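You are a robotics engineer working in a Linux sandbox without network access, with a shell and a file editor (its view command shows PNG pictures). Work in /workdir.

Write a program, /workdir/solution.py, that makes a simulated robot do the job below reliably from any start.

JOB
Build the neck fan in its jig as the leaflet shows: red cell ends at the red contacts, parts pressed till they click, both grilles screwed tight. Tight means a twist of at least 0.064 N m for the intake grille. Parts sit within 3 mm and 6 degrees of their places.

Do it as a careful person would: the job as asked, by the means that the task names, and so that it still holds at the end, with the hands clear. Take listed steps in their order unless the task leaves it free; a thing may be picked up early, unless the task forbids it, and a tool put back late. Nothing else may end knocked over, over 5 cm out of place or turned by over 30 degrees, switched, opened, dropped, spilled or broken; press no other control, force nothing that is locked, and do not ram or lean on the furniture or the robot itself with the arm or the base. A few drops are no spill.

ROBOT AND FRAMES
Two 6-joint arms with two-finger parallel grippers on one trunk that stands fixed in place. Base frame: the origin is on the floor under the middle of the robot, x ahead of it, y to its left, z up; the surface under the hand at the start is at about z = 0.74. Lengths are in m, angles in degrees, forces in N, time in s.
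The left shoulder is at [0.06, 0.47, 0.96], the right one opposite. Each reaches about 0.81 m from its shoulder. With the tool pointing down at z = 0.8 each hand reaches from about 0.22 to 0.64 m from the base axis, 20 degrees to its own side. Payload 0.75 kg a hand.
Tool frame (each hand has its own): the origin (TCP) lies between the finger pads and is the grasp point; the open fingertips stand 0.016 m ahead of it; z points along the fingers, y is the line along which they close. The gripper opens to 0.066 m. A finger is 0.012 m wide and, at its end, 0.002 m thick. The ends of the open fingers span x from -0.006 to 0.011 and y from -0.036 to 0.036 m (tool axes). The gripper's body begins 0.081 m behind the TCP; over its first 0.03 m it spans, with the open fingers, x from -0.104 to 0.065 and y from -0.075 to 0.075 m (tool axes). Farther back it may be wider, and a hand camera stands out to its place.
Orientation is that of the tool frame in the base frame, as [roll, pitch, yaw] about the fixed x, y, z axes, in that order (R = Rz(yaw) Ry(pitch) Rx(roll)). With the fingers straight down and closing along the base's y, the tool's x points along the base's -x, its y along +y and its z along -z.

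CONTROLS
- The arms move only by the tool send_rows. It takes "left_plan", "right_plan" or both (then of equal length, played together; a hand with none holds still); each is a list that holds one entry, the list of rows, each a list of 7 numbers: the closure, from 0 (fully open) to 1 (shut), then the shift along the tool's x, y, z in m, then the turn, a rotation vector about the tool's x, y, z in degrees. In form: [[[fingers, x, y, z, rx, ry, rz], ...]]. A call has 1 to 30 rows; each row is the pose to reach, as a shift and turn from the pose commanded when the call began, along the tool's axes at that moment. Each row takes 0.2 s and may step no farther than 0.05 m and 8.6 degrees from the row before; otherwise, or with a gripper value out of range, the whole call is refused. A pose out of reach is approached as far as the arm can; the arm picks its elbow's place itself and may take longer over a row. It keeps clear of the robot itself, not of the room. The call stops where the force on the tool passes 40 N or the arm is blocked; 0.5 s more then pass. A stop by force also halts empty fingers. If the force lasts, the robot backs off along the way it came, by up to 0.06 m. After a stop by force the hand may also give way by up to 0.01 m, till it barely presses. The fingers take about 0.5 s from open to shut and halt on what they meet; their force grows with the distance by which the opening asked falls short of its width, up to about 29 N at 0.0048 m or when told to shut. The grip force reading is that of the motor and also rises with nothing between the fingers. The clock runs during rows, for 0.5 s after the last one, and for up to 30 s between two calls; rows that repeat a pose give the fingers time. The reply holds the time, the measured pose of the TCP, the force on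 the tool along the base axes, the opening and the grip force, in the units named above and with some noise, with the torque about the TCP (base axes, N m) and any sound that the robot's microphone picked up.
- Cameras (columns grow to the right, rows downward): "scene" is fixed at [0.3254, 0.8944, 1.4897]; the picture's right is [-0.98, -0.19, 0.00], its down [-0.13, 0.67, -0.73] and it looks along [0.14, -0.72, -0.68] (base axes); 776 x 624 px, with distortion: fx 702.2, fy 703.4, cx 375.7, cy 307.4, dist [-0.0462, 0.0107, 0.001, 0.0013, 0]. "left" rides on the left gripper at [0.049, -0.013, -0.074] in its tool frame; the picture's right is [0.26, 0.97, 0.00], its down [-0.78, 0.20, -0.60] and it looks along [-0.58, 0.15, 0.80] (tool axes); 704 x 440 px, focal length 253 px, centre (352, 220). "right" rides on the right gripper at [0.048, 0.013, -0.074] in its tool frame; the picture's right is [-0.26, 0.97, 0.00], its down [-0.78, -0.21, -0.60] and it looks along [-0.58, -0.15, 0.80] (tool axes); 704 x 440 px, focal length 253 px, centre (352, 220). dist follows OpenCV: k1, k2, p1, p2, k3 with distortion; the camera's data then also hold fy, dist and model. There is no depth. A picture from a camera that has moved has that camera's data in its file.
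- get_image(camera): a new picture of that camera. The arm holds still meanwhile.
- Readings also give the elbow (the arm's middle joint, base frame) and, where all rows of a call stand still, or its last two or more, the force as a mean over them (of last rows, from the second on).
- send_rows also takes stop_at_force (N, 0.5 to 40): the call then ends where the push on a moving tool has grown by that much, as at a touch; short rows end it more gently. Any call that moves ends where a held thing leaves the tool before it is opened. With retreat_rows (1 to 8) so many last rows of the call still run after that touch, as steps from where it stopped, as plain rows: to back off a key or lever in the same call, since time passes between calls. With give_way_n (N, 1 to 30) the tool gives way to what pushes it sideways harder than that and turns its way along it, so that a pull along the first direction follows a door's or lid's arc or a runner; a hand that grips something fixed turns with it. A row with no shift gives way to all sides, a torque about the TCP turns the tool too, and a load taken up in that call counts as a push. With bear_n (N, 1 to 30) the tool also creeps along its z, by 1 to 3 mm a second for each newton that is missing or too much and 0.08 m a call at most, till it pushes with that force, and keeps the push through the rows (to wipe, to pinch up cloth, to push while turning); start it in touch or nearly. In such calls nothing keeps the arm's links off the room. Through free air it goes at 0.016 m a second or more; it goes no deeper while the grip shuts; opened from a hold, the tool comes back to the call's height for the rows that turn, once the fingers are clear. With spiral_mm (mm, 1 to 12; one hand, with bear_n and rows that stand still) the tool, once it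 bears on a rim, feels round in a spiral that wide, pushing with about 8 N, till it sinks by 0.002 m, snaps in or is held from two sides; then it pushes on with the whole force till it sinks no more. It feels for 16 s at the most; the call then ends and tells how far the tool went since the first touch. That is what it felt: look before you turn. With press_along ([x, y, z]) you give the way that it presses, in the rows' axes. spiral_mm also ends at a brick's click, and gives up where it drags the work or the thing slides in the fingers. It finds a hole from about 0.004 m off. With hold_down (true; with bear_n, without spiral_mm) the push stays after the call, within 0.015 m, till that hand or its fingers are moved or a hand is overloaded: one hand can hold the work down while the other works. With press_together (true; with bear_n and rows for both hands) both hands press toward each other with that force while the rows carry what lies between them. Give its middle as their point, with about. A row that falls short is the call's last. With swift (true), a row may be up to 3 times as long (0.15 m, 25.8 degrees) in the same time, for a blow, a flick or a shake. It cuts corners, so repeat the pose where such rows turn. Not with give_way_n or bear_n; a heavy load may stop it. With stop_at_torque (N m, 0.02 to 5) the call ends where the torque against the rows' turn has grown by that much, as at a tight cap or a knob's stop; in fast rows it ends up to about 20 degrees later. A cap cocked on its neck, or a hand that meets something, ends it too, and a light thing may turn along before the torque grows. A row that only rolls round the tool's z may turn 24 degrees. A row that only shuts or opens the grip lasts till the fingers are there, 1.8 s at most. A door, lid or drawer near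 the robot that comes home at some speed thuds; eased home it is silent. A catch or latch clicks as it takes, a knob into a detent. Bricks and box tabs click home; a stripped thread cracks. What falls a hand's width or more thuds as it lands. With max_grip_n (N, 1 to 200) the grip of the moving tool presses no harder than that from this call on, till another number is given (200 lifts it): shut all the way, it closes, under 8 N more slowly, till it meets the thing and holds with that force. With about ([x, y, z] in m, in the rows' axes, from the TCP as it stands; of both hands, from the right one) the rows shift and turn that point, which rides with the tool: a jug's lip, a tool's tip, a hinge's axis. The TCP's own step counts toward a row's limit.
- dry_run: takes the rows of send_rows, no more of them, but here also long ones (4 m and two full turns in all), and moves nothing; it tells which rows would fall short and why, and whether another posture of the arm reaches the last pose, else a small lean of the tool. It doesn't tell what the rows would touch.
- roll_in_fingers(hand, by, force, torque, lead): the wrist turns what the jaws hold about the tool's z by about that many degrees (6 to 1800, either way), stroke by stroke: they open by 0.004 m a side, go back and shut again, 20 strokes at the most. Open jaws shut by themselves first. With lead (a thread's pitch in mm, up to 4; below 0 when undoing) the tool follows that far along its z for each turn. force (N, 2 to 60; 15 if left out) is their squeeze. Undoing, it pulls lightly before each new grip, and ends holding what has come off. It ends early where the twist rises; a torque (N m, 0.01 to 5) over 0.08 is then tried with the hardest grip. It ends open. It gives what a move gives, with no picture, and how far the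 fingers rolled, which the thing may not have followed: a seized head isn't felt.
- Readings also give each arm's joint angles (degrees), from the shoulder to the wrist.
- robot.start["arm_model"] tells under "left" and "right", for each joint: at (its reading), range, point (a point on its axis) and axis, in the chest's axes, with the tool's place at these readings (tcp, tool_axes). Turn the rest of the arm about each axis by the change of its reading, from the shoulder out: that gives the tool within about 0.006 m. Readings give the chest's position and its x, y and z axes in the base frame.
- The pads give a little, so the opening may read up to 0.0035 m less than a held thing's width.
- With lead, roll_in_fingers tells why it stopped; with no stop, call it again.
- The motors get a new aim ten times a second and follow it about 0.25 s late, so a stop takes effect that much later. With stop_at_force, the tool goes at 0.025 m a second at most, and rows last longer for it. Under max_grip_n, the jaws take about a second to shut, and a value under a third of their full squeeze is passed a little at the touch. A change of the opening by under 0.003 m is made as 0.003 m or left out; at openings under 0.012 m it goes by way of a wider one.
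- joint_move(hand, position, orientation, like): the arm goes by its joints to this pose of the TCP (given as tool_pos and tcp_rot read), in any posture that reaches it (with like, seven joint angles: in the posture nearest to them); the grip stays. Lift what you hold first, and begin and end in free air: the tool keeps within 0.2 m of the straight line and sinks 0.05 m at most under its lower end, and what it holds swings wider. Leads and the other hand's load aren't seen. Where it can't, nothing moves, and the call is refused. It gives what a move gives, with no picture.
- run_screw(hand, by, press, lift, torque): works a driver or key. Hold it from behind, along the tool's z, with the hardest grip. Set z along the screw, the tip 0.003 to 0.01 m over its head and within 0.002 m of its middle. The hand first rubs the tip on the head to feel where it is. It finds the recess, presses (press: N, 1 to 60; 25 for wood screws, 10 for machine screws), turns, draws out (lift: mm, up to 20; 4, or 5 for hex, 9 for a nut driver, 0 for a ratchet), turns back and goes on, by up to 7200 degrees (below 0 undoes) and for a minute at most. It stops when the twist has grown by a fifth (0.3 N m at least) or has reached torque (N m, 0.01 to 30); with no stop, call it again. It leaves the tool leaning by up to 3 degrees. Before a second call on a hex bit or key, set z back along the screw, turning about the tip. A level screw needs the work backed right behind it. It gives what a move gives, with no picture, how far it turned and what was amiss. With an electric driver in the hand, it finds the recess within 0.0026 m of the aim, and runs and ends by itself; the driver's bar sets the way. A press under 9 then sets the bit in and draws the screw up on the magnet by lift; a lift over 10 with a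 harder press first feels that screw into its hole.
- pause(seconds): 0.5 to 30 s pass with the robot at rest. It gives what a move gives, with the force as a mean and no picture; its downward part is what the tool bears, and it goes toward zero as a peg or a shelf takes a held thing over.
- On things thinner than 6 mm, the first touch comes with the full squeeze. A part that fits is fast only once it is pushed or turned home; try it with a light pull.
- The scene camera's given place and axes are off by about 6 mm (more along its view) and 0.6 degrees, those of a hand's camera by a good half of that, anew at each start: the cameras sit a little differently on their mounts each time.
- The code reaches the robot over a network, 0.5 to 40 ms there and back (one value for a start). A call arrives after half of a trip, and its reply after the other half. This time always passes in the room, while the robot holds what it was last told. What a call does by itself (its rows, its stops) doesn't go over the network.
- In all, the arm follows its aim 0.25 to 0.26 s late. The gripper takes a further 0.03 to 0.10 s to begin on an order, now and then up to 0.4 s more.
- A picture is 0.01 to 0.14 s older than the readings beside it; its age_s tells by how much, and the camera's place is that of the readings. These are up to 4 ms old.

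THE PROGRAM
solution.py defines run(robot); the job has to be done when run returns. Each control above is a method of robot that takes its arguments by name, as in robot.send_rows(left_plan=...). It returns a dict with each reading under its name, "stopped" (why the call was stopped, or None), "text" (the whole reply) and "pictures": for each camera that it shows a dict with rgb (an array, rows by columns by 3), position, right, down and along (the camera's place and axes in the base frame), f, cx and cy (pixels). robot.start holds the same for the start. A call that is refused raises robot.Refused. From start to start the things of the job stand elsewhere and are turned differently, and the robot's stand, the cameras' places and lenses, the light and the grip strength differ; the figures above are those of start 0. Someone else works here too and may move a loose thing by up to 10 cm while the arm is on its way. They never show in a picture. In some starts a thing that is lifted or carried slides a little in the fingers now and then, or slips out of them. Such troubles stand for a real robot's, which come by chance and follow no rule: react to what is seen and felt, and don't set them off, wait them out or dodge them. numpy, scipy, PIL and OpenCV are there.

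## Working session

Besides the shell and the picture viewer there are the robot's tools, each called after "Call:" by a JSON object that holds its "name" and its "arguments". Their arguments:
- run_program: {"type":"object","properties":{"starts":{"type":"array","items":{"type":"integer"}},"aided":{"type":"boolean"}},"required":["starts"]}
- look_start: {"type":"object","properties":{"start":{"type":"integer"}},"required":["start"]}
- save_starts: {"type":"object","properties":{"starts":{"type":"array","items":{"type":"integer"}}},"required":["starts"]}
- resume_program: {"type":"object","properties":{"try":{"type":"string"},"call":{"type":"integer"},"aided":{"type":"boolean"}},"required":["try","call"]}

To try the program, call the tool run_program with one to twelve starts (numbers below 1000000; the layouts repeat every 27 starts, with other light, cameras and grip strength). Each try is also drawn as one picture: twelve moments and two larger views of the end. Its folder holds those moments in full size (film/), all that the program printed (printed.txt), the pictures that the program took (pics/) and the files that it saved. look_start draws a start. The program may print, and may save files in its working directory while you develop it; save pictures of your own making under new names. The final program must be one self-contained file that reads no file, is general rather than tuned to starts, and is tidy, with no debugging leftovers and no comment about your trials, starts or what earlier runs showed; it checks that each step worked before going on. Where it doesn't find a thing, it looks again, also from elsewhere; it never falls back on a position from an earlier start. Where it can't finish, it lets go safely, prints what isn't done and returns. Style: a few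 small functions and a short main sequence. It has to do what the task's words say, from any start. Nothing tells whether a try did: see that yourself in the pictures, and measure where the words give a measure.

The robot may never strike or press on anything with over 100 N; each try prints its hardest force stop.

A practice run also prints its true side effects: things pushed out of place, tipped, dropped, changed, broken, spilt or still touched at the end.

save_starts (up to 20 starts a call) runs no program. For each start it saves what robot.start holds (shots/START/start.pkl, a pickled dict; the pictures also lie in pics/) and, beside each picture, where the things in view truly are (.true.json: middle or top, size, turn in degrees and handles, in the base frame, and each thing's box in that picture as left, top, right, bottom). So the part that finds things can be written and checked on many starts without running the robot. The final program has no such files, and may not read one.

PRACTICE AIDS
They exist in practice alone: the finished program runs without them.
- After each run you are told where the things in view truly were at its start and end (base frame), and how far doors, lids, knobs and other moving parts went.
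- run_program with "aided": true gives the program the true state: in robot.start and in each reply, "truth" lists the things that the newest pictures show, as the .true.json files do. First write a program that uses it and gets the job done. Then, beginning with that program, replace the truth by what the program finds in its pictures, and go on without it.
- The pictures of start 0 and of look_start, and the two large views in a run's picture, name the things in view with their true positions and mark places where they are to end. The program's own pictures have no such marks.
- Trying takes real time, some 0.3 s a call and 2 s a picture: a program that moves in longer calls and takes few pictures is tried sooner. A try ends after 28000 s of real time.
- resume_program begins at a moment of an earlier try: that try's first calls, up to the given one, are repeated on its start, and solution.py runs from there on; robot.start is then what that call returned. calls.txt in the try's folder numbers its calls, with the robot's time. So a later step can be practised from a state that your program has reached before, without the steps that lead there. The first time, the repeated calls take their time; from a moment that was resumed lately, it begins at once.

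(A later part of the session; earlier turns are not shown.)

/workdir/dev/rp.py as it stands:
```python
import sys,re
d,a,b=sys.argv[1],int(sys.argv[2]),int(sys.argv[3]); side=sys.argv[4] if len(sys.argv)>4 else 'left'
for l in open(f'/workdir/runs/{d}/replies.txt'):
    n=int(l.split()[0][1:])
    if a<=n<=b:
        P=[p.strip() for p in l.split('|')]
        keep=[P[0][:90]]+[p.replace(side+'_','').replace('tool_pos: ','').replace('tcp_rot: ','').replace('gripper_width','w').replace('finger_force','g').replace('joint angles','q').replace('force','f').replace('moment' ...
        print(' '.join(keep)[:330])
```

```bash
cd /workdir/dev; python sm.py '042_start108' '042_start109' '042_start116' '042_start119' '042_start130' | cut -c1-330
```

```text
##### 042_start108
67 motor R 21,-268,-1>-144,-192 0/0 w22.3 c20.7
101 motor L -144,-193,0>F 8/8 w22.3 **motor: it is not where it was
112 motor L -68,-160,0>F 8/8 w22.3 c20.5 t(4.3,-1.1,8.9) s(2.0,0.0,0.2) P12!
189 motor R -35,-278,-1>-144,-192 0/0 w22.3 c20.5
223 motor L -144,-193,0>F 8/8 w22.3 c20.9 t(1.9,-0.6,8.1) s(1.1,-1.6,-0.5) P13!
283 impell L -104,-124,0>F 0/0 w44.2 c41.8 t(0.9,-1.7,17.4) s(2.6,-2.0,10.7) s(2.7,-2.1,0.5) P18!
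334 impell L -138,-273,-1>F 16/16 w44.2 c41.8 t(0.8,-0.6,0.5) P19!
390 cell L -91,241,10>F 8/8 w18.2 c16.9 t(0.6,-0.6,5.9) s(1.0,-0.4,4.6) t(0.3,-0.3,5.0) s(1.2,-0.9,0.1) P!
457 cell L -105,198,14>F 12/0 w18.2 c16.9 t(0.3,-1.6,5.6) s(0.6,-1.2,1.0) P! **switch board: no hand can take it to its place **switch board: it was not found
817 switch L -68,-26,10>-126,-37 0/0 w23 c21.8
851 switch L -126,-39,8>210,435 40/38 w23 c22.0
887 switch L 213,436,0>F 8/8 w12 c10.8 t(0.7,-0.5,-0.5) P16!
947 charge R 25,-196,0>-120,-144 8/8 w11.3 c10.8
988 charge L -120,-142,0>F 0/0 w11.3 c10.8 t(1.3,-0.5,0.1) P16!
1037 socket L 91,209,0>F 0/0 w48.87 c48.4 t(0.2,0.7,1.5) P20!
1091 button L 219,332,0>F 0/0 w56.37 c56.1 t(0.6,-0.5,1.4) P9!
1147 grille R 139,-179,0>-108,-168 32/32 w47.2 c46.4
1186 grille L -107,-166,0>F 0/0 w47.2 c46.4 t(0.8,-0.1,1.2) ~170 ~170 ~170 ~170 ~170 ~169 ~54...
1342 grille R 156,-284,0>-84,-168 16/16 w47.2 c45.5
1376 grille L -82,-165,0>F 0/0 w47.2 c45.3 t(0.4,-1.1,2.2) s(0.4,-1.6,1.3) ~159 ~169 ~170 ~170 ~170 ~170 ~69.
1545 pad R 230,-260,0>-108,-156 40/40 w24.2 c23.5
1589 pad L -107,-155,0>F 0/0 w24.2 c23.8 t(1.4,-0.6,0.5) P16x lies 0.77 [ 0.91 -0.27  2.4   0.66 -1.62  0.23]
1641 button L -68,-227,0>F 8/8 w14.3 c13.0 t(1.2,-0.3,-2.7) P! **The neck fan is built. **wall 3154 cpu 628
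##### 042_start109
56 motor L -96,65,0>F 8/8 w22.3 c20.8 t(1.2,-0.8,0.4) P17!
111 motor R -54,-155,0>F 8/8 w22.3 c20.8 t(1.6,1.5,8.0) s(0.2,0.3,-0.2) P13!
167 impell R -76,-344,0>-132,-60 0/0 w44.2 c42.3
201 impell L -133,-61,0>F 0/0 w44.2 c40.8 t(0.9,-0.5,17.7) s(0.5,-0.4,-0.1) P18!
258 impell R -3,-380,0>F 0/0 w44.2 c42.8 t(1.1,0.8,-1.4) P18!
308 cell L -91,184,15>F 0/0 w18.2 c17.0 t(0.7,-0.4,5.2) s(0.8,0.1,1.1) P!
352 cell L -103,142,10>-108,24 1/0 w18.2 c17.0
385 cell R -108,24,9>F 8/8 w18.2 c17.0 t(0.6,1.1,5.8) s(0.3,0.5,-0.1) P!
429 switch L 1,139,10>-83,294 0/0 w23 c21.5 {[ 453 STOPPED stopped in row 7 (left hand): the held thing left the tool; the commanded pose is now the measur} **switch board: it slipped out of the fingers **switch board: it was not found
562 switch L 46,150,10>-83,294 0/0 w23 c21.7
595 switch L -82,295,7>-90,-153 40/38 w23 c21.7
628 switch R -90,-155,0>F 24/24 w12 c10.7 t(0.8,0.6,1.0) P14!
678 charge L -90,-30,0>F 16/16 w11.3 c10.7 t(0.5,-0.0,2.5) s(0.8,-0.3,1.0) P!
722 socket L 113,218,0>F 0/0 w56.37 c56.0 t(1.4,-1.2,4.0) s(-1.1,1.4,0.9) P24!
773 button L 28,334,-1>-108,-48 0/0 w56.37 c56.0
809 button R -108,-48,0>F 0/0 w56.37 c56.0 t(1.1,0.5,1.0) P8!
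862 grille R 57,-192,0>-84,0 0/0 w47.2 **grille: it is not where it was
865 grille R -12,-217,7>-106,-124 38/50 w47.2 c46.7
919 grille L -105,-123,23>-22,287 24/36 w47.2 c45.2
958 grille L -21,287,0>F 0/0 w47.2 c45.5 t(1.1,-0.9,5.5) s(2.4,-1.9,5.4) t(0.8,-1.2,5.8) s(3.3,-2.6,5.8) t(0.5,-0.9,6.3) s(-1.8,-0.4,5.9) {[ 1058 STOPPED stopped in row 7 (left hand): the held thing left the tool; the commanded pose is now the measu} **grille: it slipped out of the fingers **grille: it was not found
1149 grille R 39,-299,0>F 24/24 w47.2 c45.5 t(0.3,0.5,14.4) s(5.1,-1.8,13.5) t(0.3,1.5,15.1) s(0.8,4.1,14.7) t(0.7,2.2,14.4) s(2.5,3.4,13.8) **grille: it does not go in
1238 grille R 24,-240,0>-84,0 0/0 w47.2 c46.7
1289 grille L -83,2,0>F 0/0 w47.2 c45.5 t(0.5,-0.9,14.1) s(5.5,-2.4,7.8) s(6.9,-2.6,5.7) t(-0.2,0.4,1.3) ~120 ~169 ~170 ~169 ~169 ~170 ~111.. **grille: it was not found **Stopped: the grille could not be fitted. **Not done: grille, pad, button **wall 5408 cpu 1504
##### 042_start116
56 motor R -92,-262,-1>-48,-156 0/0 w22.3 c20.5
91 motor L -48,-156,0>F 8/8 w22.3 c20.5 t(-0.1,0.4,-0.3) P14!
156 motor R 256,-268,0>F 8/8 w22.3 c20.5 t(1.8,1.8,7.8) s(2.2,2.1,-0.1) P14!
231 impell L -101,2,-1>F 8/8 w44.2 c42.8 t(0.1,-0.3,-0.1) P17!
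281 impell R 12,-256,0>F 8/8 w44.2 c41.8 t(2.1,2.7,19.0) s(1.8,2.5,18.5) t(0.8,0.5,18.4) s(0.7,-0.3,0.6) P17!
349 cell L -95,230,9>F 8/8 w18.2 c17.0 t(1.2,-0.9,5.7) s(0.8,0.2,-0.4) P!
391 cell L -93,185,10>F 12/0 w18.2 c17.0 t(-0.5,-0.6,3.7) s(-0.5,-0.9,-1.1) P!
434 switch L -67,328,10>213,426 40/38 w23 c21.7
470 switch L 215,427,0>F 0/0 w12 c10.7 t(0.7,-0.2,-0.8) P14!
528 charge L -90,-157,0>216,432 16/16 w9.2 **charge board: it is not where it was
531 charge R -90,-152,0>-24,-156 24/24 w9.2 c8.8
586 charge L -23,-154,0>F 0/0 w11.3 c10.7 t(1.7,-0.0,0.1) P15!
641 socket L 109,180,0>F 0/0 w53.03 c52.5 t(0.5,-0.0,1.5) s(0.9,-0.1,1.2) P18!
693 button L 123,267,0>F 0/0 w48.87 c48.5 t(0.1,1.0,0.1) P9!
737 grille L 67,-182,0>F 16/16 w47.2 c46.7 t(1.2,-0.5,1.7) s(1.3,-0.2,1.4) ~170 ~170 ~170 ~170 ~170 ~170 ~62..
897 grille R 127,-363,0>F 8/8 w47.2 c46.2 t(0.8,1.3,0.1) ~109 ~170 ~170 ~170 ~170 ~170 ~120..
1057 pad R 182,-235,0>-36,-204 0/0 w24.2 c23.5
1097 pad L -37,-204,0>F 0/0 w24.2 c23.8 t(0.6,0.2,0.8) P16x lies 0.79 [ 0.56 -1.08  3.64 -3.45 -1.   -0.22]
1147 button R -90,-328,0>F 24/24 w14.3 c12.7 t(0.4,0.1,-4.6) P1! **The neck fan is built. **wall 2208 cpu 262
##### 042_start119
50 motor R -48,-360,-1>-144,-96 0/0 w22.3 c20.8
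83 motor L -143,-97,0>F 8/8 w22.3 c20.7 t(1.0,-1.0,0.0) P14!
143 motor R -68,-419,0>F 24/24 w22.3 c20.5 t(0.5,1.0,6.8) s(0.6,1.3,1.6) s(0.9,2.9,-1.7) P9!
202 impell R -84,-161,0>-108,-48 8/8 w44.2 c42.6
242 impell L -108,-47,0>F 0/0 w44.2 c42.4 t(3.4,-0.5,18.6) s(2.6,-0.2,-0.7) P16!
294 impell R 8,-192,0>F 24/24 w44.2 c41.7 t(0.6,1.1,0.5) P16!
352 cell L -99,166,10>F 8/14 w18.2 c17.0 {[ 374 STOPPED stopped in row 22 (left hand): the held thing left the tool; the commanded pose is now the measu} **cell: it slipped out of the fingers
374 cell L -102,166,15>F 17/16 w18.2 c16.9 t(1.0,-1.0,5.1) s(0.6,-0.7,0.8) P!
440 cell L -112,124,10>F 42/41 w18.2 c16.9 t(0.6,0.1,6.0) s(1.4,-1.0,0.5) P!
481 switch R 51,-260,10>-66,-421 8/8 w23 c21.8
518 switch R -67,-421,8>-141,-54 40/38 w23 c21.8
553 switch L -140,-53,0>F 52/52 w4.1 c2.5 t(1.2,-0.9,0.9) P12!
614 charge R -108,-217,0>-144,-96 0/0 w9.2 c8.8
648 charge L -142,-95,0>F 32/32 w11.3 c10.9 t(1.3,-1.5,-1.8) P18!
704 socket L 61,194,0>F 8/8 w56.37 c56.0 t(1.4,-1.3,4.0) s(-0.9,0.0,0.8) P27x s(1.3,-0.8,-0.0) P28x **socket cover: it does not click **socket cover: it was not found **Stopped: the socket cover could not be fitted. **Not done: socket cover, button cover, grille, grille, pad, button **wall 4389 cpu 1254
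##### 042_start130
48 motor L -86,-9,-1>F 8/8 w22.3 c20.7 t(0.7,0.2,-0.4) P17!
108 motor L -56,-167,-1>F 24/24 w22.3 c20.4 t(0.8,-0.8,0.1) P15!
184 impell R 81,-152,-1>-96,-96 40/40 w44.2 c41.1
223 impell L -94,-93,0>F 0/0 w44.2 c42.9 t(0.3,-0.5,17.4) s(-0.8,0.6,6.7) s(0.9,2.2,-0.2) P17!
277 impell R -3,-270,0>-132,-180 0/0 w44.2 c42.5
310 impell L -132,-178,0>F 16/16 w44.2 c40.7 t(2.1,-1.8,0.3) P17!
370 cell L -88,217,15>F 8/8 w18.2 c17.0 t(0.7,-1.1,6.1) s(0.7,-0.8,0.8) P!
414 cell L -67,178,10>F 24/27 w18.2 c17.0 t(0.5,-1.0,5.1) s(0.5,-0.9,-0.7) P!
458 switch R -95,-216,10>-144,-6 40/38 w23 c21.8
498 switch L -144,-5,0>F 40/40 w4.1 c2.6 t(0.7,-0.9,0.4) P14!
557 charge L -135,-136,0>F 24/24 w11.3 c10.7 t(1.7,-0.5,-1.0) P16!
611 socket L 46,190,0>F 0/0 w56.37 c55.9 t(1.7,-1.2,4.4) s(-2.0,0.5,1.0) P24!
664 button L 144,375,0>F 32/32 w56.37 c56.2 t(1.4,-1.1,0.9) P7!
716 grille R 78,-220,0>-120,-108 24/24 w47.2 c46.2
757 grille L -119,-107,0>F 0/0 w47.2 c45.9 t(0.2,-0.7,0.7) ~160 ~170 ~170 ~169 ~170 ~169 ~76..
931 grille R 81,-423,-1>-108,-144 0/0 w47.2 c46.2
972 grille L -106,-143,0>F 16/16 w47.2 c45.9 t(1.0,-1.1,2.1) s(-0.3,-0.7,1.4) ~49 ~120 ~120 ~120 ~120 ~120 ~120 ~120 ~119 ~63.
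1215 pad R 189,-236,0>-84,-192 32/32 w24.2 c23.3
1253 pad L -83,-190,0>F 32/32 w24.2 c24.1 t(1.0,-0.2,1.5) s(1.0,0.8,0.5) P18x lies 0.89 [ 0.25  0.14  2.15  0.05 -0.55  0.53]
1308 button L -121,-50,0>F 40/40 w14.3 c12.6 t(-1.3,0.5,-6.9) P21x {[ 1403 STOPPED stopped in row 1 (left hand): the force on the tool passed its limit at 40 N (the readings are } P-1x **button: it does not click **button: it was not found
1589 button R -219,-314,0>-144,-144 0/0 w14.3 **button: it is not where it was **button: it was not found
1771 button L -206,-35,0>F 40/40 w14.3 **button: it is not where it was **button: it was not found
1873 button L -189,17,0>F 40/40 w14.3 **button: it is not where it was **button: it was not found
2037 button R -218,-314,0>-144,-144 0/0 w14.3 **button: it is not where it was **button: it was not found **Stopped: the button could not be fitted. **Not done: button **wall 3788 cpu 701
```

```bash
cd /workdir/dev; python sm.py '042_start117' '042_start110' '042_start118' '042_start134' '042_start120' | cut -c1-330
```

```text
##### 042_start117
52 motor L -100,-59,-1>F 8/8 w22.3 c20.4 t(1.4,-0.9,0.1) P18!
116 motor R -116,-271,0>F 16/16 w22.3 c20.8 t(1.1,1.1,0.7) P14!
177 impell R -19,-197,0>-108,-48 8/8 w44.2 c42.8
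212 impell L -107,-46,0>F 0/0 w44.2 c42.2 t(0.8,-0.2,-0.3) P18!
269 impell R 12,-392,0>F 16/16 w44.2 c42.4 t(2.4,1.3,12.4) s(1.0,0.9,-0.1) P18!
321 cell L -33,294,14>F 8/8 w18.2 c16.8 t(-1.4,-1.0,5.8) s(-1.1,-0.2,1.2) P!
362 cell L -55,256,14>F 33/27 w18.2 c16.8 t(1.0,-1.0,5.4) s(0.6,-0.9,0.2) P!
412 switch R -90,-173,10>-120,42 40/38 w23 c21.8
452 switch L -118,43,0>F 40/40 w4.1 c2.3 t(1.9,-0.9,1.7) s(3.1,-1.8,-2.0) P22!
516 charge L -53,195,0>F 16/16 w11.3 c10.7 t(2.1,-0.8,3.8) s(-1.3,-0.8,-0.9) P13!
584 socket L 81,194,0>F 0/0 w56.37 c55.6 t(0.4,-0.4,3.5) s(-0.5,-0.2,0.7) P23!
643 button L 227,302,0>72,432 0/0 w48.87 c48.5
676 button L 72,432,0>F 32/32 w56.37 c56.1 t(1.8,-1.1,5.7) s(-1.9,-0.5,0.3) P!
722 grille R 80,-202,0>-108,-48 8/8 w47.2 c46.2
757 grille L -106,-46,0>F 0/0 w47.2 c46.0 t(1.4,-0.2,1.5) s(0.8,0.2,0.6) ~159 ~170 ~170 ~170 ~170 ~169 ~68..
926 grille R -6,-288,0>F 16/16 w47.2 c46.0 t(0.3,0.5,0.7) ~30 ~110 ~109 ~110 ~110 ~110 ~110 ~111 ~110 ~91..... ~81..... {[ 1188 heard: pop ]} ~109 ~110 ~23...
1237 pad R 170,-279,0>-96,-240 32/32 w24.2 c23.5
1278 pad L -97,-240,0>F 32/32 w24.2 c23.9 t(1.2,-1.0,-2.5) P18x lies 0.81 [ -0.48   0.43 -12.33   0.42   0.9   -0.02] **pad: it does not lie on its pegs **pad: it was not found
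1460 pad L -4,148,1>120,432 7/8 w24.2 c23.9
1492 pad L 119,431,0>F 24/24 w24.2 c23.7 {[ 1513 STOPPED stopped (left hand): the held thing left the tool; the commanded pose is now the measured one ]} **pad: it slipped out of the fingers **pad: it was not found **pad: no hand can take it to its place **pad: it was not found **pad: no hand can take it to its place **Stopped: 
##### 042_start110
59 motor R 133,-177,-1>-120,-36 8/8 w22.3 c20.7
95 motor L -120,-36,0>F 8/8 w22.3 c20.7 t(2.2,-1.7,8.2) s(1.0,-1.4,-0.5) P13!
163 motor R -68,-281,-1>F 8/8 w22.3 c20.7 t(1.3,0.5,7.6) s(-0.3,-1.4,0.1) P11!
220 impell R -46,-202,0>-84,-36 0/0 w44.2 c42.9
258 impell L -84,-37,0>F 0/0 w44.2 c41.3 t(2.1,-2.6,19.0) s(0.5,0.3,-0.6) P15!
310 impell R 41,-273,0>F 0/0 w44.2 c41.0 t(1.2,1.2,0.8) P19!
367 cell L -56,279,10>F 8/8 w18.2 c16.8 t(0.4,-1.1,5.5) s(0.2,-0.8,1.0) P!
424 cell L -60,233,14>F 0/12 w18.2 c16.8 t(-0.6,-1.4,5.1) s(-0.4,-0.5,0.4) P!
471 switch R -106,-347,10>-13,-162 8/8 w23 c21.8
509 switch L -13,-161,9>-105,390 40/38 w23 c21.8
546 switch L -104,390,0>F 24/24 w12 c10.9 t(-0.3,-1.0,1.1) P15!
598 charge L -9,178,0>F 0/0 w11.3 c10.9 t(2.0,-1.2,4.9) s(-0.9,1.4,0.7) P15!
645 socket L 86,191,0>F 0/0 w48.87 c48.4 t(2.3,0.8,0.5) P27x s(3.0,0.8,-3.3) P29x P33x **socket cover: it does not click **socket cover: it was not found **Stopped: the socket cover could not be fitted. **Not done: socket cover, button cover, grille, grille, pad, button **wall 4072 cpu 1170
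##### 042_start118
53 motor R -1,-166,0>-144,-24 8/8 w22.3 c20.7
85 motor L -143,-22,0>F 8/8 w22.3 c20.4 t(0.4,-0.9,0.8) P12!
148 motor R -22,-394,-1>F 16/16 w22.3 c20.4 t(2.5,2.8,8.6) s(2.1,2.8,1.5) s(1.7,3.4,-0.8) P8!
203 impell L -138,-83,-1>F 0/0 w44.2 c42.6 t(0.5,-0.5,-0.9) P15!
256 impell R -106,-317,0>F 16/16 w44.2 c42.9 t(0.9,0.8,-0.0) P17!
310 cell L -56,234,10>F 8/8 w18.2 c16.8 t(-0.3,-0.2,6.3) s(0.1,-0.5,-0.1) P!
353 cell L -47,192,10>F 27/27 w18.2 c16.8 t(0.4,-0.8,4.2) s(0.4,-0.6,-1.0) P!
403 switch R -125,-146,10>-117,-102 40/38 w23 c21.9
441 switch R -115,-101,0>F 40/40 w4.1 c2.4 t(0.6,1.9,-1.3) P15! {[ 501 STOPPED stopped in row 1 (right hand): the force on the tool passed its limit at 40 N (the readings are }
504 charge L -145,44,0>F 16/16 w11.3 c10.8 t(1.1,-0.9,0.4) P16!
558 socket L 44,206,0>F 0/0 w56.37 c55.8 t(-0.2,-0.4,1.1) P24!
618 button L 125,437,-1>F 24/24 w56.37 c56.1 t(1.1,-2.2,4.2) s(-0.8,-0.9,1.1) P!
667 grille R 79,-187,0>-108,-48 8/8 w47.2 c46.8
704 grille L -107,-47,0>F 0/0 w47.2 c46.8 t(0.2,-0.3,1.1) ~160 ~169 ~170 ~170 ~170 ~169 ~72..
863 grille R 58,-284,-1>F 16/16 w47.2 c46.5 t(0.6,0.7,3.0) s(-0.3,-0.8,1.7) ~50 ~120 ~120 ~120 ~120 ~120 ~120 ~120 ~120 ~79.
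1126 pad R 195,-301,0>-84,-48 8/8 w24.2 c23.4
1166 pad L -83,-49,0>F 32/32 w24.2 **pad: the hand would meet the trunk
1175 pad L -82,-46,1>F 24/24 w24.2 c23.7 t(0.6,-0.3,1.4) P15x lies 0.85 [-0.54 -0.01  1.96  0.1  -0.48 -0.12]
1232 button R -80,-258,0>F 40/40 w14.3 c12.6 t(1.7,1.1,11.5) s(0.9,-0.2,-6.8) P! **The neck fan is built. **wall 2180 cpu 235
##### 042_start134
57 motor L -86,6,-1>F 8/8 w22.3 c20.7 t(1.7,-2.9,8.2) s(2.2,-1.6,-0.1) P12!
110 motor R -43,-174,0>F 8/8 w22.3 c20.7 t(0.7,1.6,0.3) P14!
169 impell R 25,-180,0>-120,-24 0/0 w44.2 c41.0
202 impell L -120,-24,0>F 0/0 w44.2 c42.9 t(2.3,-3.0,19.0) s(0.3,0.4,-0.3) P16!
255 impell R -49,-353,0>F 8/8 w44.2 c42.5 t(0.4,2.1,17.4) s(0.9,1.2,-0.8) P15!
311 cell L -115,233,10>F 0/0 w18.2 c17.2 t(1.2,-0.7,4.1) s(1.3,-0.5,-0.3) P!
363 cell L -109,189,10>F 20/20 w18.2 c17.2 t(-0.1,-0.5,6.0) s(-0.2,-0.6,0.9) P!
411 switch L -72,-77,10>-144,120 0/0 w23 c21.8
447 switch L -144,120,8>-141,-186 40/38 w23 c21.8
481 switch R -141,-186,0>F 40/40 w12 c10.9 t(1.5,1.4,0.7) P13!
538 charge L -88,48,-1>F 8/8 w11.3 c10.9 t(1.1,-0.3,1.2) P17!
589 socket L -85,433,0>F 8/8 w53.03 c52.6 t(0.0,0.3,1.4) P21!
642 button L 122,267,0>F 16/16 w56.37 c56.2 t(1.6,0.1,1.2) P15!
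690 grille R 36,-272,0>-108,-48 0/0 w47.2 c45.2
726 grille L -107,-48,0>F 0/0 w47.2 c45.2 t(-0.2,0.5,2.0) s(0.4,-0.1,1.3) ~160 ~169 ~169 ~170 ~170 ~170 ~74.
883 grille R 55,-340,0>F 8/8 w47.2 c46.8 t(0.6,0.3,0.9) ~90 ~169 ~169 ~170 ~170 ~170 ~156..... ~26..... ~3..... ~5..... **grille: it does not get tight
1151 grille L 0,-66,36>F 8/8 w47.2 c46.4 t(2.6,-0.5,26.8) s(3.6,-1.4,8.6) s(4.9,-3.0,8.3) t(-0.4,-0.6,5.0) s(-2.0,0.7,4.5) ~69 ~157..... ~56....
1276 pad R 209,-235,0>-84,-168 0/0 w24.2 c23.4
1316 pad L -85,-169,0>F 16/16 w24.2 c24.2 t(0.6,0.3,1.2) P16x lies 0.81 [ 0.34  0.87  2.88  0.44 -0.75  0.36]
1362 button R -78,-269,0>F 32/32 w14.3 c12.9 t(0.6,0.7,-1.2) P! **The neck fan is built. **wall 2369 cpu 269
##### 042_start120
56 motor L -133,-114,0>F 16/16 w22.3 c20.7 t(-0.2,-0.3,-0.3) P15!
124 motor R -8,-278,-1>F 8/8 w22.3 c20.7 t(0.9,1.6,8.8) s(0.7,0.4,0.3) P16!
187 impell R -79,-199,0>-108,-48 0/0 w44.2 c42.8
221 impell L -108,-48,0>F 0/0 w44.2 c42.8 t(0.6,-3.0,18.7) s(1.2,-1.3,-0.5) P19!
277 impell R -48,-379,0>F 0/0 w44.2 c41.1 t(0.7,1.2,-0.7) P18!
331 cell L -73,218,10>F 1/0 w18.2 c17.0 t(0.5,-0.9,5.1) s(0.4,-1.0,1.1) P!
381 cell L -72,173,10>-144,-48 0/0 w18.2 c17.0
416 cell R -143,-47,9>F 8/8 w18.2 c17.0 t(0.3,1.4,5.4) s(0.1,0.9,-0.9) P!
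459 switch R 23,-177,10>24,-246 40/38 w23 c21.8
500 switch R 28,-247,0>F 32/32 w12 c10.9 t(0.8,0.4,0.3) P15!
554 charge L -121,101,0>F 16/16 w11.3 c10.9 t(0.2,-0.8,-0.2) P14!
604 socket L 58,239,0>F 0/0 w56.37 c56.1 t(-0.3,-0.1,1.5) P26!
655 button L -7,322,-1>-108,0 0/0 w56.37 c56.1
688 button R -109,1,0>F 8/8 w56.37 c55.8 t(0.8,0.6,2.5) s(-1.0,0.2,-1.1) P!
737 grille R 106,-236,0>-108,-48 0/0 w47.2 c45.6
769 grille L -108,-48,0>F 0/0 w47.2 c45.6 t(0.7,-0.3,2.1) s(1.4,2.1,-0.0) ~159 ~170 ~170 ~170 ~170 ~170 ~52..
933 grille R 158,-395,0>F 0/0 w47.2 c46.6 t(0.8,0.3,1.4) ~160 ~170 ~169 ~170 ~170 ~170 ~70.
1096 pad R 198,-228,0>-84,-168 16/16 w24.2 c23.8
1136 pad L -84,-168,0>F 24/24 w24.2 c23.8 t(0.8,-0.5,0.8) P16x lies 0.82 [-0.53  0.83  2.22  0.48 -0.17  0.2 ]
1189 button R -113,-279,0>F 24/24 w14.3 c12.6 t(0.7,0.5,-3.3) P14! **The neck fan is built. **wall 2209 cpu 259
```

```bash
cd /workdir/dev; for s in 117 134 108 130 118; do echo "#### $s"; grep -E "stroke|twist|pop" ../runs/042_start$s/log.txt | grep -B1 -E "twist|pop" | cut -c1-200; done
```

```text
#### 117
  stroke 170 did -67.9 [ 39.47  46.76  68.11  -0.51  65.55 -65.51] [ 1.12 68.46 39.33] 46.6 [-1.   1.3 -0.2] [-0.07 -0.02 -0.16] stopped in row 10 (left hand): the torque grew by 
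     twist [-0.08  0.01  0.3 ] -69.0 46.6
     twist [-0.01 -0.07  0.71] -70.8 46.8
--
  stroke 110 did -91.05 [ 45.52  56.97  48.69  11.11  60.86 -36.3 ] [  0.8  -66.67  44.87] 45.6 [ 5.3 -4.3  1.5] [ 0.25  0.   -0.19] stopped in row 13 (left hand): the torque grew by 
     twist [ 0.18 -0.12  0.19] -92.55 45.6
     twist [-0.03 -0.09  0.13] -94.98 45.6
     twist [ 0.03 -0.08  0.13] -97.45 45.6
     twist [ 0.07 -0.06  0.13] -99.95 45.6
     twist [ 0.07 -0.02  0.1 ] -102.46 45.6
  stroke 110 did -81.29 [ 46.79  55.69  51.08   7.51  58.74 -24.88] [ -2.11 -66.55  44.52] 46.6 [ 0.6 -0.9  0.7] [ 0.08 -0.17 -0.16] stopped in row 11 (left hand): the torque grew by 
     twist [ 0.01 -0.14  0.08] -82.88 46.6
     twist [ 0.13 -0.15  0.08] -85.66 46.6
     twist [ 0.12 -0.09  0.17] -88.22 46.6
     twist [ 0.14 -0.1   0.13] -90.76 46.6
     twist [ 0.14 -0.19  0.07] -93.17 46.6
    [ 1188 heard: pop ]
--
  stroke 110 did -22.52 [ 52.95  57.66  46.72 -12.15  63.64  47.54] [ -6.51 -69.65  46.55] 45.4 [-5.8  8.3 -0.4] [ 0.   -0.12 -0.01] stopped in row 4 (left hand): the torque grew by t
     twist [0.47 0.02 0.19] -24.67 45.4
     twist [ 0.63 -0.09  0.25] -27.22 45.4
     twist [ 0.7  -0.13  0.31] -29.84 45.4
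#### 134
  stroke 170 did -74.18 [ 44.48  40.47  80.53  -4.6   59.97 -63.82] [ 1.63 68.55 40.8 ] 45.2 [ 1.   0.3 -1. ] [-0.04  0.03 -0.17] stopped in row 10 (left hand): the torque grew by 
     twist [0.07 0.04 0.33] -75.28 45.2
--
  stroke 170 did -155.62 [54.59 63.23 34.1  -2.07 79.4  48.77] [ -3.86 -62.76  47.66] 45.6 [-6.7 -8.5 -0.7] [ 0.08 -0.1  -0.14] stopped in row 20 (right hand): the torque grew by
     twist [-0.17 -0.11  0.06] -157.1 45.6
     twist [-0.04 -0.09  0.06] -159.4 45.6
     twist [ 0.04 -0.03  0.1 ] -162.1 45.6
     twist [ 0.04 -0.04  0.13] -164.5 45.6
     twist [-0.03  0.01  0.14] -166.79 45.6
  stroke 170 did -26.41 [ 54.59  64.61  33.77  -1.12  79.27 -80.34] [ -3.07 -64.55  35.12] 60.8 [3.7 6.7 1.4] [-0.11 -0.01 -0.23] stopped in row 4 (right hand): the torque grew by 
     twist [-0.17  0.15  0.12] -27.71 60.8
     twist [-0.08  0.1   0.15] -30.02 60.8
     twist [-0.04  0.13  0.09] -32.72 60.8
     twist [-0.06  0.1   0.1 ] -35.32 60.8
     twist [-0.22  0.39  0.12] -37.54 60.8
  stroke 170 did -3.21 [  54.43   63.98   33.46   -1.58   80.03 -103.27] [  0.64 -65.15  43.22] 45.6 [0.2 2.7 1. ] [-0.11 -0.01 -0.17] stopped in row 3 (right hand): the torque grew by 
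     twist [ 0.05 -0.03  0.11] -4.8 45.6
     twist [ 0.11 -0.04  0.13] -7.11 45.6
     twist [ 0.04 -0.03  0.09] -9.82 45.6
     twist [0.01 0.15 0.13] -12.12 45.6
     twist [0.   0.11 0.15] -14.82 45.6
  stroke 170 did -4.99 [  54.42   64.16   33.14   -1.93   80.14 -101.93] [  1.99 -65.69  42.99] 45.6 [3.6 6.  3.3] [-0.24  0.05 -0.18] stopped in row 3 (right hand): the torque grew by 
     twist [-0.17  0.24  0.14] -6.49 45.6
     twist [-0.02 -0.06  0.09] -9.0 45.6
     twist [0.03 0.07 0.1 ] -11.59 45.6
     twist [0.07 0.08 0.12] -14.09 45.6
     twist [ 0.16 -0.25  0.17] -16.4 45.6
--
  stroke 170 did -156.61 [54.38 62.61 36.27 -2.24 78.31 49.65] [ -3.87 -67.42  42.82] 45.6 [ -7.9 -10.1  -1.2] [-0.16 -0.08 -0.05] stopped in row 21 (right hand): the torque grew by
     twist [-0.13 -0.04  0.11] -158.09 45.6
     twist [-0.06  0.04  0.12] -160.39 45.6
     twist [-0.11  0.15  0.1 ] -162.99 45.6
     twist [-0.03 -0.09 -0.01] -165.58 45.6
     twist [-0.02 -0.02  0.11] -167.88 45.6
  stroke 170 did -55.59 [ 55.01  62.51  37.62  -3.62  76.43 -50.77] [ -0.55 -68.43  36.95] 45.6 [ 2.8  3.4 -1. ] [-0.23  0.12 -0.13] stopped in row 9 (right hand): the torque grew by 
     twist [-0.07  0.14  0.19] -56.69 45.6
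     twist [-0.24  0.14  0.17] -59.09 45.6
     twist [-0.16  0.15  0.2 ] -61.69 45.6
     twist [0.12 0.01 0.83] -62.8 45.6
#### 108
  stroke 170 did -53.8 [ 33.99  30.17  99.73  -1.47  50.01 -49.07] [ 1.33 68.02 40.41] 46.4 [-1.6  0.5  4. ] [ 0.01 -0.33 -0.15] stopped in row 8 (left hand): the torque grew by t
     twist [ 0.06 -0.33  0.17] -54.8 46.4
     twist [ 0.03 -0.45  0.19] -57.5 46.4
     twist [ 0.04 -0.42  0.5 ] -59.4 46.4
--
  stroke 170 did -69.3 [ 46.35  44.    73.28  -0.75  62.74 -61.4 ] [  1.12 -65.91  40.17] 45.8 [ 1.2 -2.2  4.3] [-0.02  0.03 -0.07] stopped in row 10 (left hand): the torque grew by 
     twist [ 0.04 -0.03  0.39] -70.2 45.8
#### 130
  stroke 170 did -75.89 [ 32.11  48.99  63.87  -0.89  67.18 -73.65] [ 1.84 68.67 39.09] 46.6 [-1.4  1.1  2.2] [-0.05 -0.03 -0.14] stopped in row 10 (left hand): the torque grew by 
     twist [-0.05 -0.1   0.2 ] -77.19 46.6
     twist [-0.07 -0.04  0.74] -78.09 46.6
--
  stroke 120 did -62.6 [42.16 54.33 54.47  0.43 54.8  -0.77] [ -0.13 -65.76  41.19] 45.5 [ 0.4 -0.6  1.9] [-0.13  0.24 -0.15] stopped in row 9 (left hand): the torque grew by t
     twist [ 0.04 -0.28  0.78] -63.43 45.5
#### 118
  stroke 170 did -71.7 [ 39.36  46.88  68.14  -0.29  65.34 -62.71] [ 1.17 68.18 37.84] 46.8 [0.1 0.5 0.7] [-0.12  0.05 -0.16] stopped in row 10 (left hand): the torque grew by 
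     twist [-0.08  0.01  0.19] -72.8 46.8
     twist [-0.03 -0.08  0.73] -74.3 46.8
--
  stroke 120 did -79.44 [ 46.85  56.58  49.71   6.23  60.27 -25.18] [ -1.05 -63.94  40.35] 45.6 [ 0.8 -1.1  0.3] [-0.1   0.18 -0.13] stopped in row 11 (left hand): the torque grew by 
     twist [-0.11 -0.1   0.56] -80.09 45.6
    [ 1270 heard: pop, snap ]
```

View /workdir/runs/042_start117/film.png

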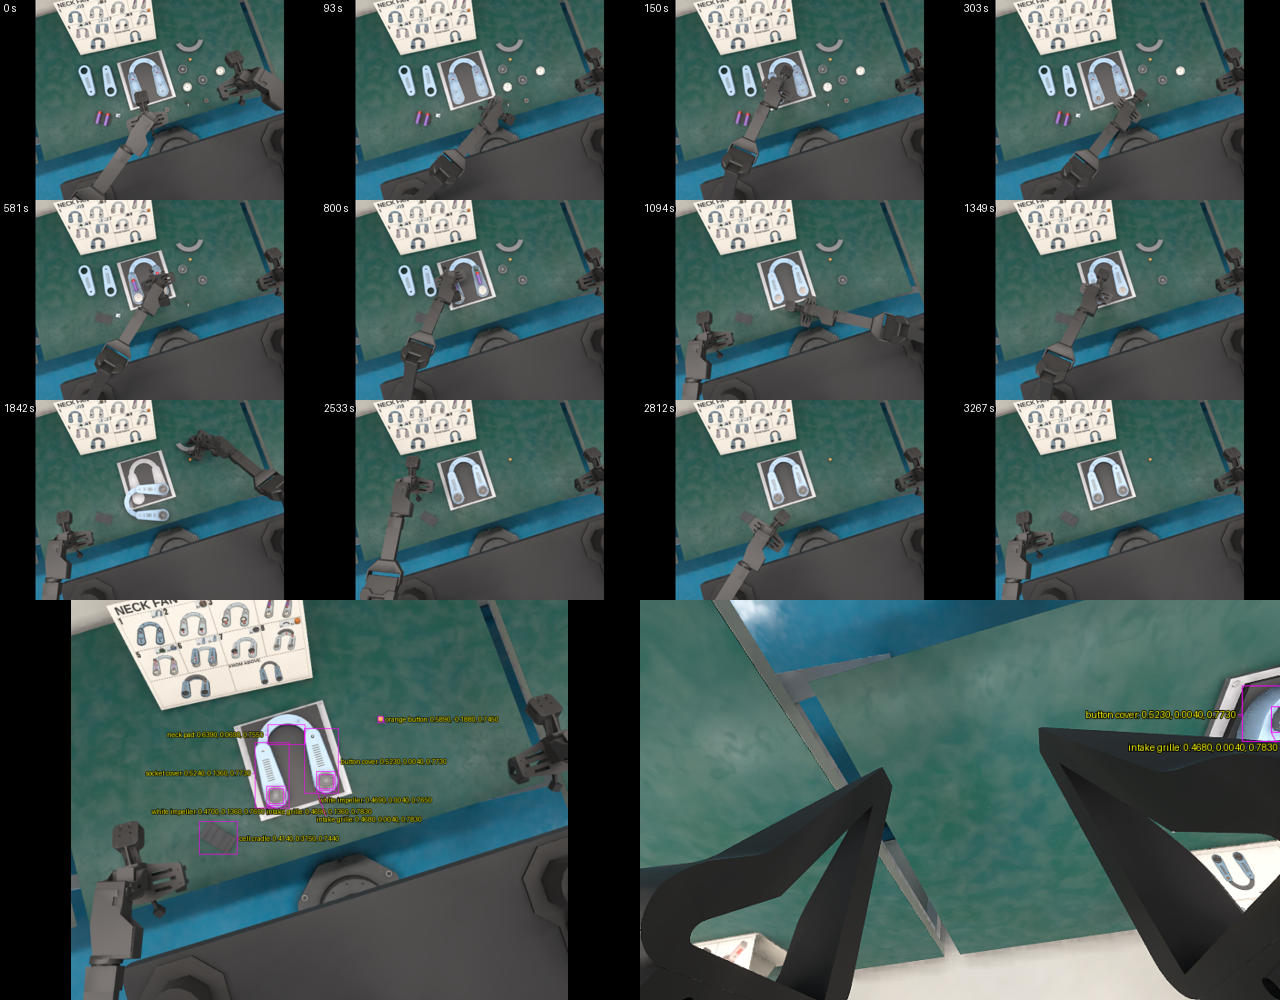

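```bash
cd /workdir/dev; grep -n "CK 06 441" -A32 ../runs/042_start118/log.txt | cut -c1-260; python rp.py 042_start118 488 504 right
```

```text
179:CK 06 441
180-== switch board right FINAL [118.8 -66. ] from [-115.34 -101.      0.  ] lean 40.0 40.0 width 4.1 t 657.8 cost 10.08 tilts [0. 0.]
181-  sight 0.82 0.59 [ 3.17 -1.04 -0.97  0.2  -0.11 -5.94]
182-    snap 30
183-   lower 14.37 1.7/11.1/-0 0.9/7.9/0 0.6/5.6/-0 1.9/0.6/0 drag 1.7
184-  sight 0.81 0.57 [ 0.31 -0.11 -0.77  0.1  -0.14  0.18]
185-    snap 31
186-   lower 0.5 3.0/12.5/0 1.9/10.4/1 0.6/7.6/-0 0.4/4.9/0 0.3/2.1/-0 0.2/0.2/0 drag 2.0
187-  closed 2.4 4.1 33.2 [-0.13 -0.15  0.48]
188-  load 0.76 [-0.35 -0.18  0.7   0.99 -1.78 -2.39] wide 0.82 [ 0.23 -0.42 -0.76  0.54 -1.87 -5.28] 2.4
189-  shell 0.69 [-1.43 -0.6   1.39 -0.53  0.42  0.33] [0.11 0.18 0.43]
190-    snap 32
191-   lower 12 2.2/12.8/0 0.7/7.4/0 3.0/9.5/-1 0.5/5.6/-1 0.3/3.5/0 0.9/-1.0/-0 drag 2.1
192-  load 0.71 [-0.22 -0.77  0.18  0.65 -0.55 -1.94] wide 0.7 [-1.9  -0.93  2.76  1.54 -2.96 -6.19] 2.4
193-  shell 0.63 [-1.02 -0.04  0.67 -0.18  0.44  0.24] [0.09 0.13 0.26]
194-    snap 33
195-   lower 6.5 1.7/6.2/-0 0.8/5.0/-1 1.2/-0.4/-0 0.9/1.0/-0 0.8/0.8/1 1.0/0.2/-0 1.2/0.2/0 1.1/-3.0/0 1.1/-1.4/-1 0.7/-2.0/-0 drag 1.8
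196-   lower -5 0.7/9.5/-0 0.4/7.1/1 0.5/6.7/2 2.2/6.8/4 2.3/6.8/3 1.5/4.0/3 1.7/4.1/4 2.5/3.8/4 2.0/3.7/5 drag 2.2
197-  touch [ 0.58  1.88 -1.28] [-1.  -0.8  7.6]
198-    [ 499 heard: snap ]
199-  press 0.2/-0.2/4/6 0.6/-0.3/3/9 0.6/-0.5/4/12 0.6/-0.4/8/13 1.3/-1.2/7/15 True
200-    [ 501 STOPPED stopped in row 1 (right hand): the force on the tool passed its limit at 40 N (the readings are from after the stop); the commanded pose is now the measured one ]
201-CK 07 504
202-== charge board left FINAL [118.8  66. ] from [-144.78   44.3    -0.29] lean 15.87 16.0 width 11.3 t 602.7 cost 1.31 tilts [0.15 0.  ]
203-  sight 0.76 0.85 [-0.21  0.32 -0.37 -0.09  0.34 -1.1 ]
204-    snap 34
205-   lower 15.15 1.1/10.3/0 0.9/7.3/0 0.4/4.5/-0 0.4/1.7/1 0.7/-0.1/1 drag 1.3
206-  sight 0.69 0.48 [ 0.03 -0.1   0.27 -0.11  0.16  0.21]
207-    snap 35
208-   lower 0.5 1.8/8.3/0 1.8/4.7/-1 1.3/2.1/-1 1.6/0.9/-0 1.1/1.0/-1 1.7/-0.5/0 0.1/-0.9/0 drag 1.2
209-  closed 10.8 11.3 33.1 [ 0.45 -0.82 -0.78]
210-  load 0.66 [-0.47 -0.23  1.21 -0.91 -1.58 -1.14] wide 0.47 [ -0.4   -0.91   6.53   3.1  -29.64  -6.74] 10.8
211-  shell 0.71 [-0.36 -0.72 -0.42 -0.09  0.    0.08] [0.07 0.15 0.31]
#488 send_rows [] t: 716.1 [0.581, -0.0034, 0.7895] [-178.0, -41.1, 25.1] f: [-6.8, -8.1, 3.9] m: [-0.03, 0.03, -0.02] w: 0.0024 g: 32.2 q: [45.0, 62.0, 0.0, 49.1, -21.9, 30.8, -145.9]
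#489 send_rows [] t: 717.0 [0.5826, -0.0022, 0.7895] [-177.9, -41.5, 24.9] f: [-4.6, -3.7, 5.9] m: [-0.2, 0.17, -0.07] w: 0.0024 g: 32.6 q: [45.0, 62.3, 0.0, 48.9, -22.4, 30.4, -145.3]
#490 send_rows [] t: 718.0 [0.5827, -0.0022, 0.7894] [-178.0, -41.6, 25.1] f: [-5.6, -5.2, 5.2] m: [0.04, 0.0, 0.01] w: 0.0024 g: 33.2 q: [45.0, 62.3, 0.0, 48.9, -22.7, 30.3, -145.1]
#491 send_rows [] t: 718.9 [0.5816, -0.0024, 0.7867] [-177.9, -41.4, 24.8] f: [-2.0, -2.3, 5.5] m: [-0.07, 0.04, 0.01] w: 0.0024 g: 33.0 q: [45.0, 62.5, 0.0, 48.9, -22.6, 30.3, -145.0]
#492 send_rows [] t: 719.9 [0.5815, -0.0022, 0.7867] [-178.4, -41.5, 25.4] f: [-4.9, -4.9, 6.5] m: [0.08, -0.09, -0.03] w: 0.0024 g: 32.7 q: [45.1, 62.6, 0.0, 48.8, -22.9, 30.4, -145.1]
#493 send_rows [] t: 720.8 [0.5819, -0.0016, 0.7864] [-178.3, -41.6, 25.5] f: [0.2, 1.8, 6.7] m: [-0.06, 0.1, 0.01] w: 0.0024 g: 32.9 q: [45.1, 62.6, 0.0, 48.8, -22.9, 30.1, -145.2]
#494 send_rows [] t: 721.8 [0.5817, -0.002, 0.7863] [-178.7, -41.6, 25.6] f: [-1.0, -0.8, 7.6] m: [0.12, -0.14, 0.07] w: 0.0024 g: 33.5 q: [45.2, 62.6, 0.0, 48.8, -23.4, 30.3, -144.8]
#495 send_rows [] t: 722.7 [0.5816, -0.0021, 0.7861] [-178.7, -41.5, 25.5] f: [2.6, 2.9, 8.5] m: [-0.01, -0.03, 0.0] w: 0.0024 g: 32.8 q: [45.2, 62.6, 0.0, 48.8, -23.4, 30.5, -144.7]
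#496 send_rows [] t: 723.7 [0.5814, -0.0024, 0.7861] [-178.8, -41.3, 25.5] f: [2.1, 2.1, 11.3] m: [0.12, -0.11, 0.0] w: 0.0024 g: 33.1 q: [45.2, 62.7, 0.0, 48.5, -23.2, 30.9, -144.9]
#497 send_rows [] t: 724.6 [0.5814, -0.0024, 0.7859] [-178.7, -41.3, 25.5] f: [3.2, 2.5, 13.7] m: [0.15, -0.17, 0.06] w: 0.0024 g: 33.0 q: [45.2, 62.7, 0.0, 48.5, -23.2, 30.9, -144.9]
#498 send_rows [] t: 725.6 [0.5813, -0.0023, 0.7859] [-178.8, -41.3, 25.4] f: [4.9, 5.9, 14.9] m: [0.23, -0.26, 0.08] w: 0.0024 g: 33.3 q: [45.2, 62.7, 0.0, 48.5, -23.4, 30.9, -144.6]
#499 send_rows [] t: 726.5 [0.5808, -0.0028, 0.7852] [-178.9, -41.1, 25.3] f: [5.3, 4.3, 16.9] m: [0.17, -0.2, 0.03] w: 0.0024 g: 32.7 q: [45.3, 62.8, 0.0, 48.5, -23.4, 31.2, -144.5] heard: snap
#500 send_rows [] t: 728.1 [0.581, -0.0028, 0.7853] [-178.9, -40.9, 25.6] f: [-8.1, -7.1, 11.4] m: [0.07, -0.03, -0.06] w: 0.0024 g: 33.0 q: [45.2, 62.8, 0.0, 48.2, -22.9, 31.4, -145.3]
#501 send_rows [] t: 728.9 [0.581, -0.0035, 0.7836] [-179.3, -40.8, 25.9] f: [-5.4, -4.7, 1.9] m: [0.07, -0.05, 0.05] w: 0.0105 g: 0.3 q: [45.2, 63.0, 0.0, 48.1, -23.1, 31.5, -145.3] stopped in row 1 (right hand): the f on the tool passed its limit at 40 N (the readings are from after the stop); the commanded pose is now the mea
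#502 send_rows [] t: 730.3 [0.5807, -0.0039, 0.7837] [-179.4, -40.6, 25.9] f: [2.1, 3.3, -0.2] m: [0.07, -0.08, -0.04] w: 0.0105 g: 0.2 q: [45.2, 63.0, 0.0, 48.1, -22.9, 31.8, -145.4]
#503 send_rows [] t: 732.2 [0.5785, -0.0047, 0.7908] [-179.2, -40.1, 25.9] f: [7.8, 8.9, -2.5] m: [-0.09, 0.03, -0.06] w: 0.0105 g: 0.0 q: [45.2, 61.8, 0.0, 48.9, -21.8, 32.5, -146.5]
#504 send_rows [] t: 737.6 [0.5796, -0.0059, 0.8433] [-179.8, -39.8, 26.2] f: [3.3, 3.1, -2.5] m: [-0.06, 0.07, -0.02] w: 0.0105 g: 0.0 q: [45.1, 57.1, 0.0, 47.7, -19.2, 38.5, -150.1]
```

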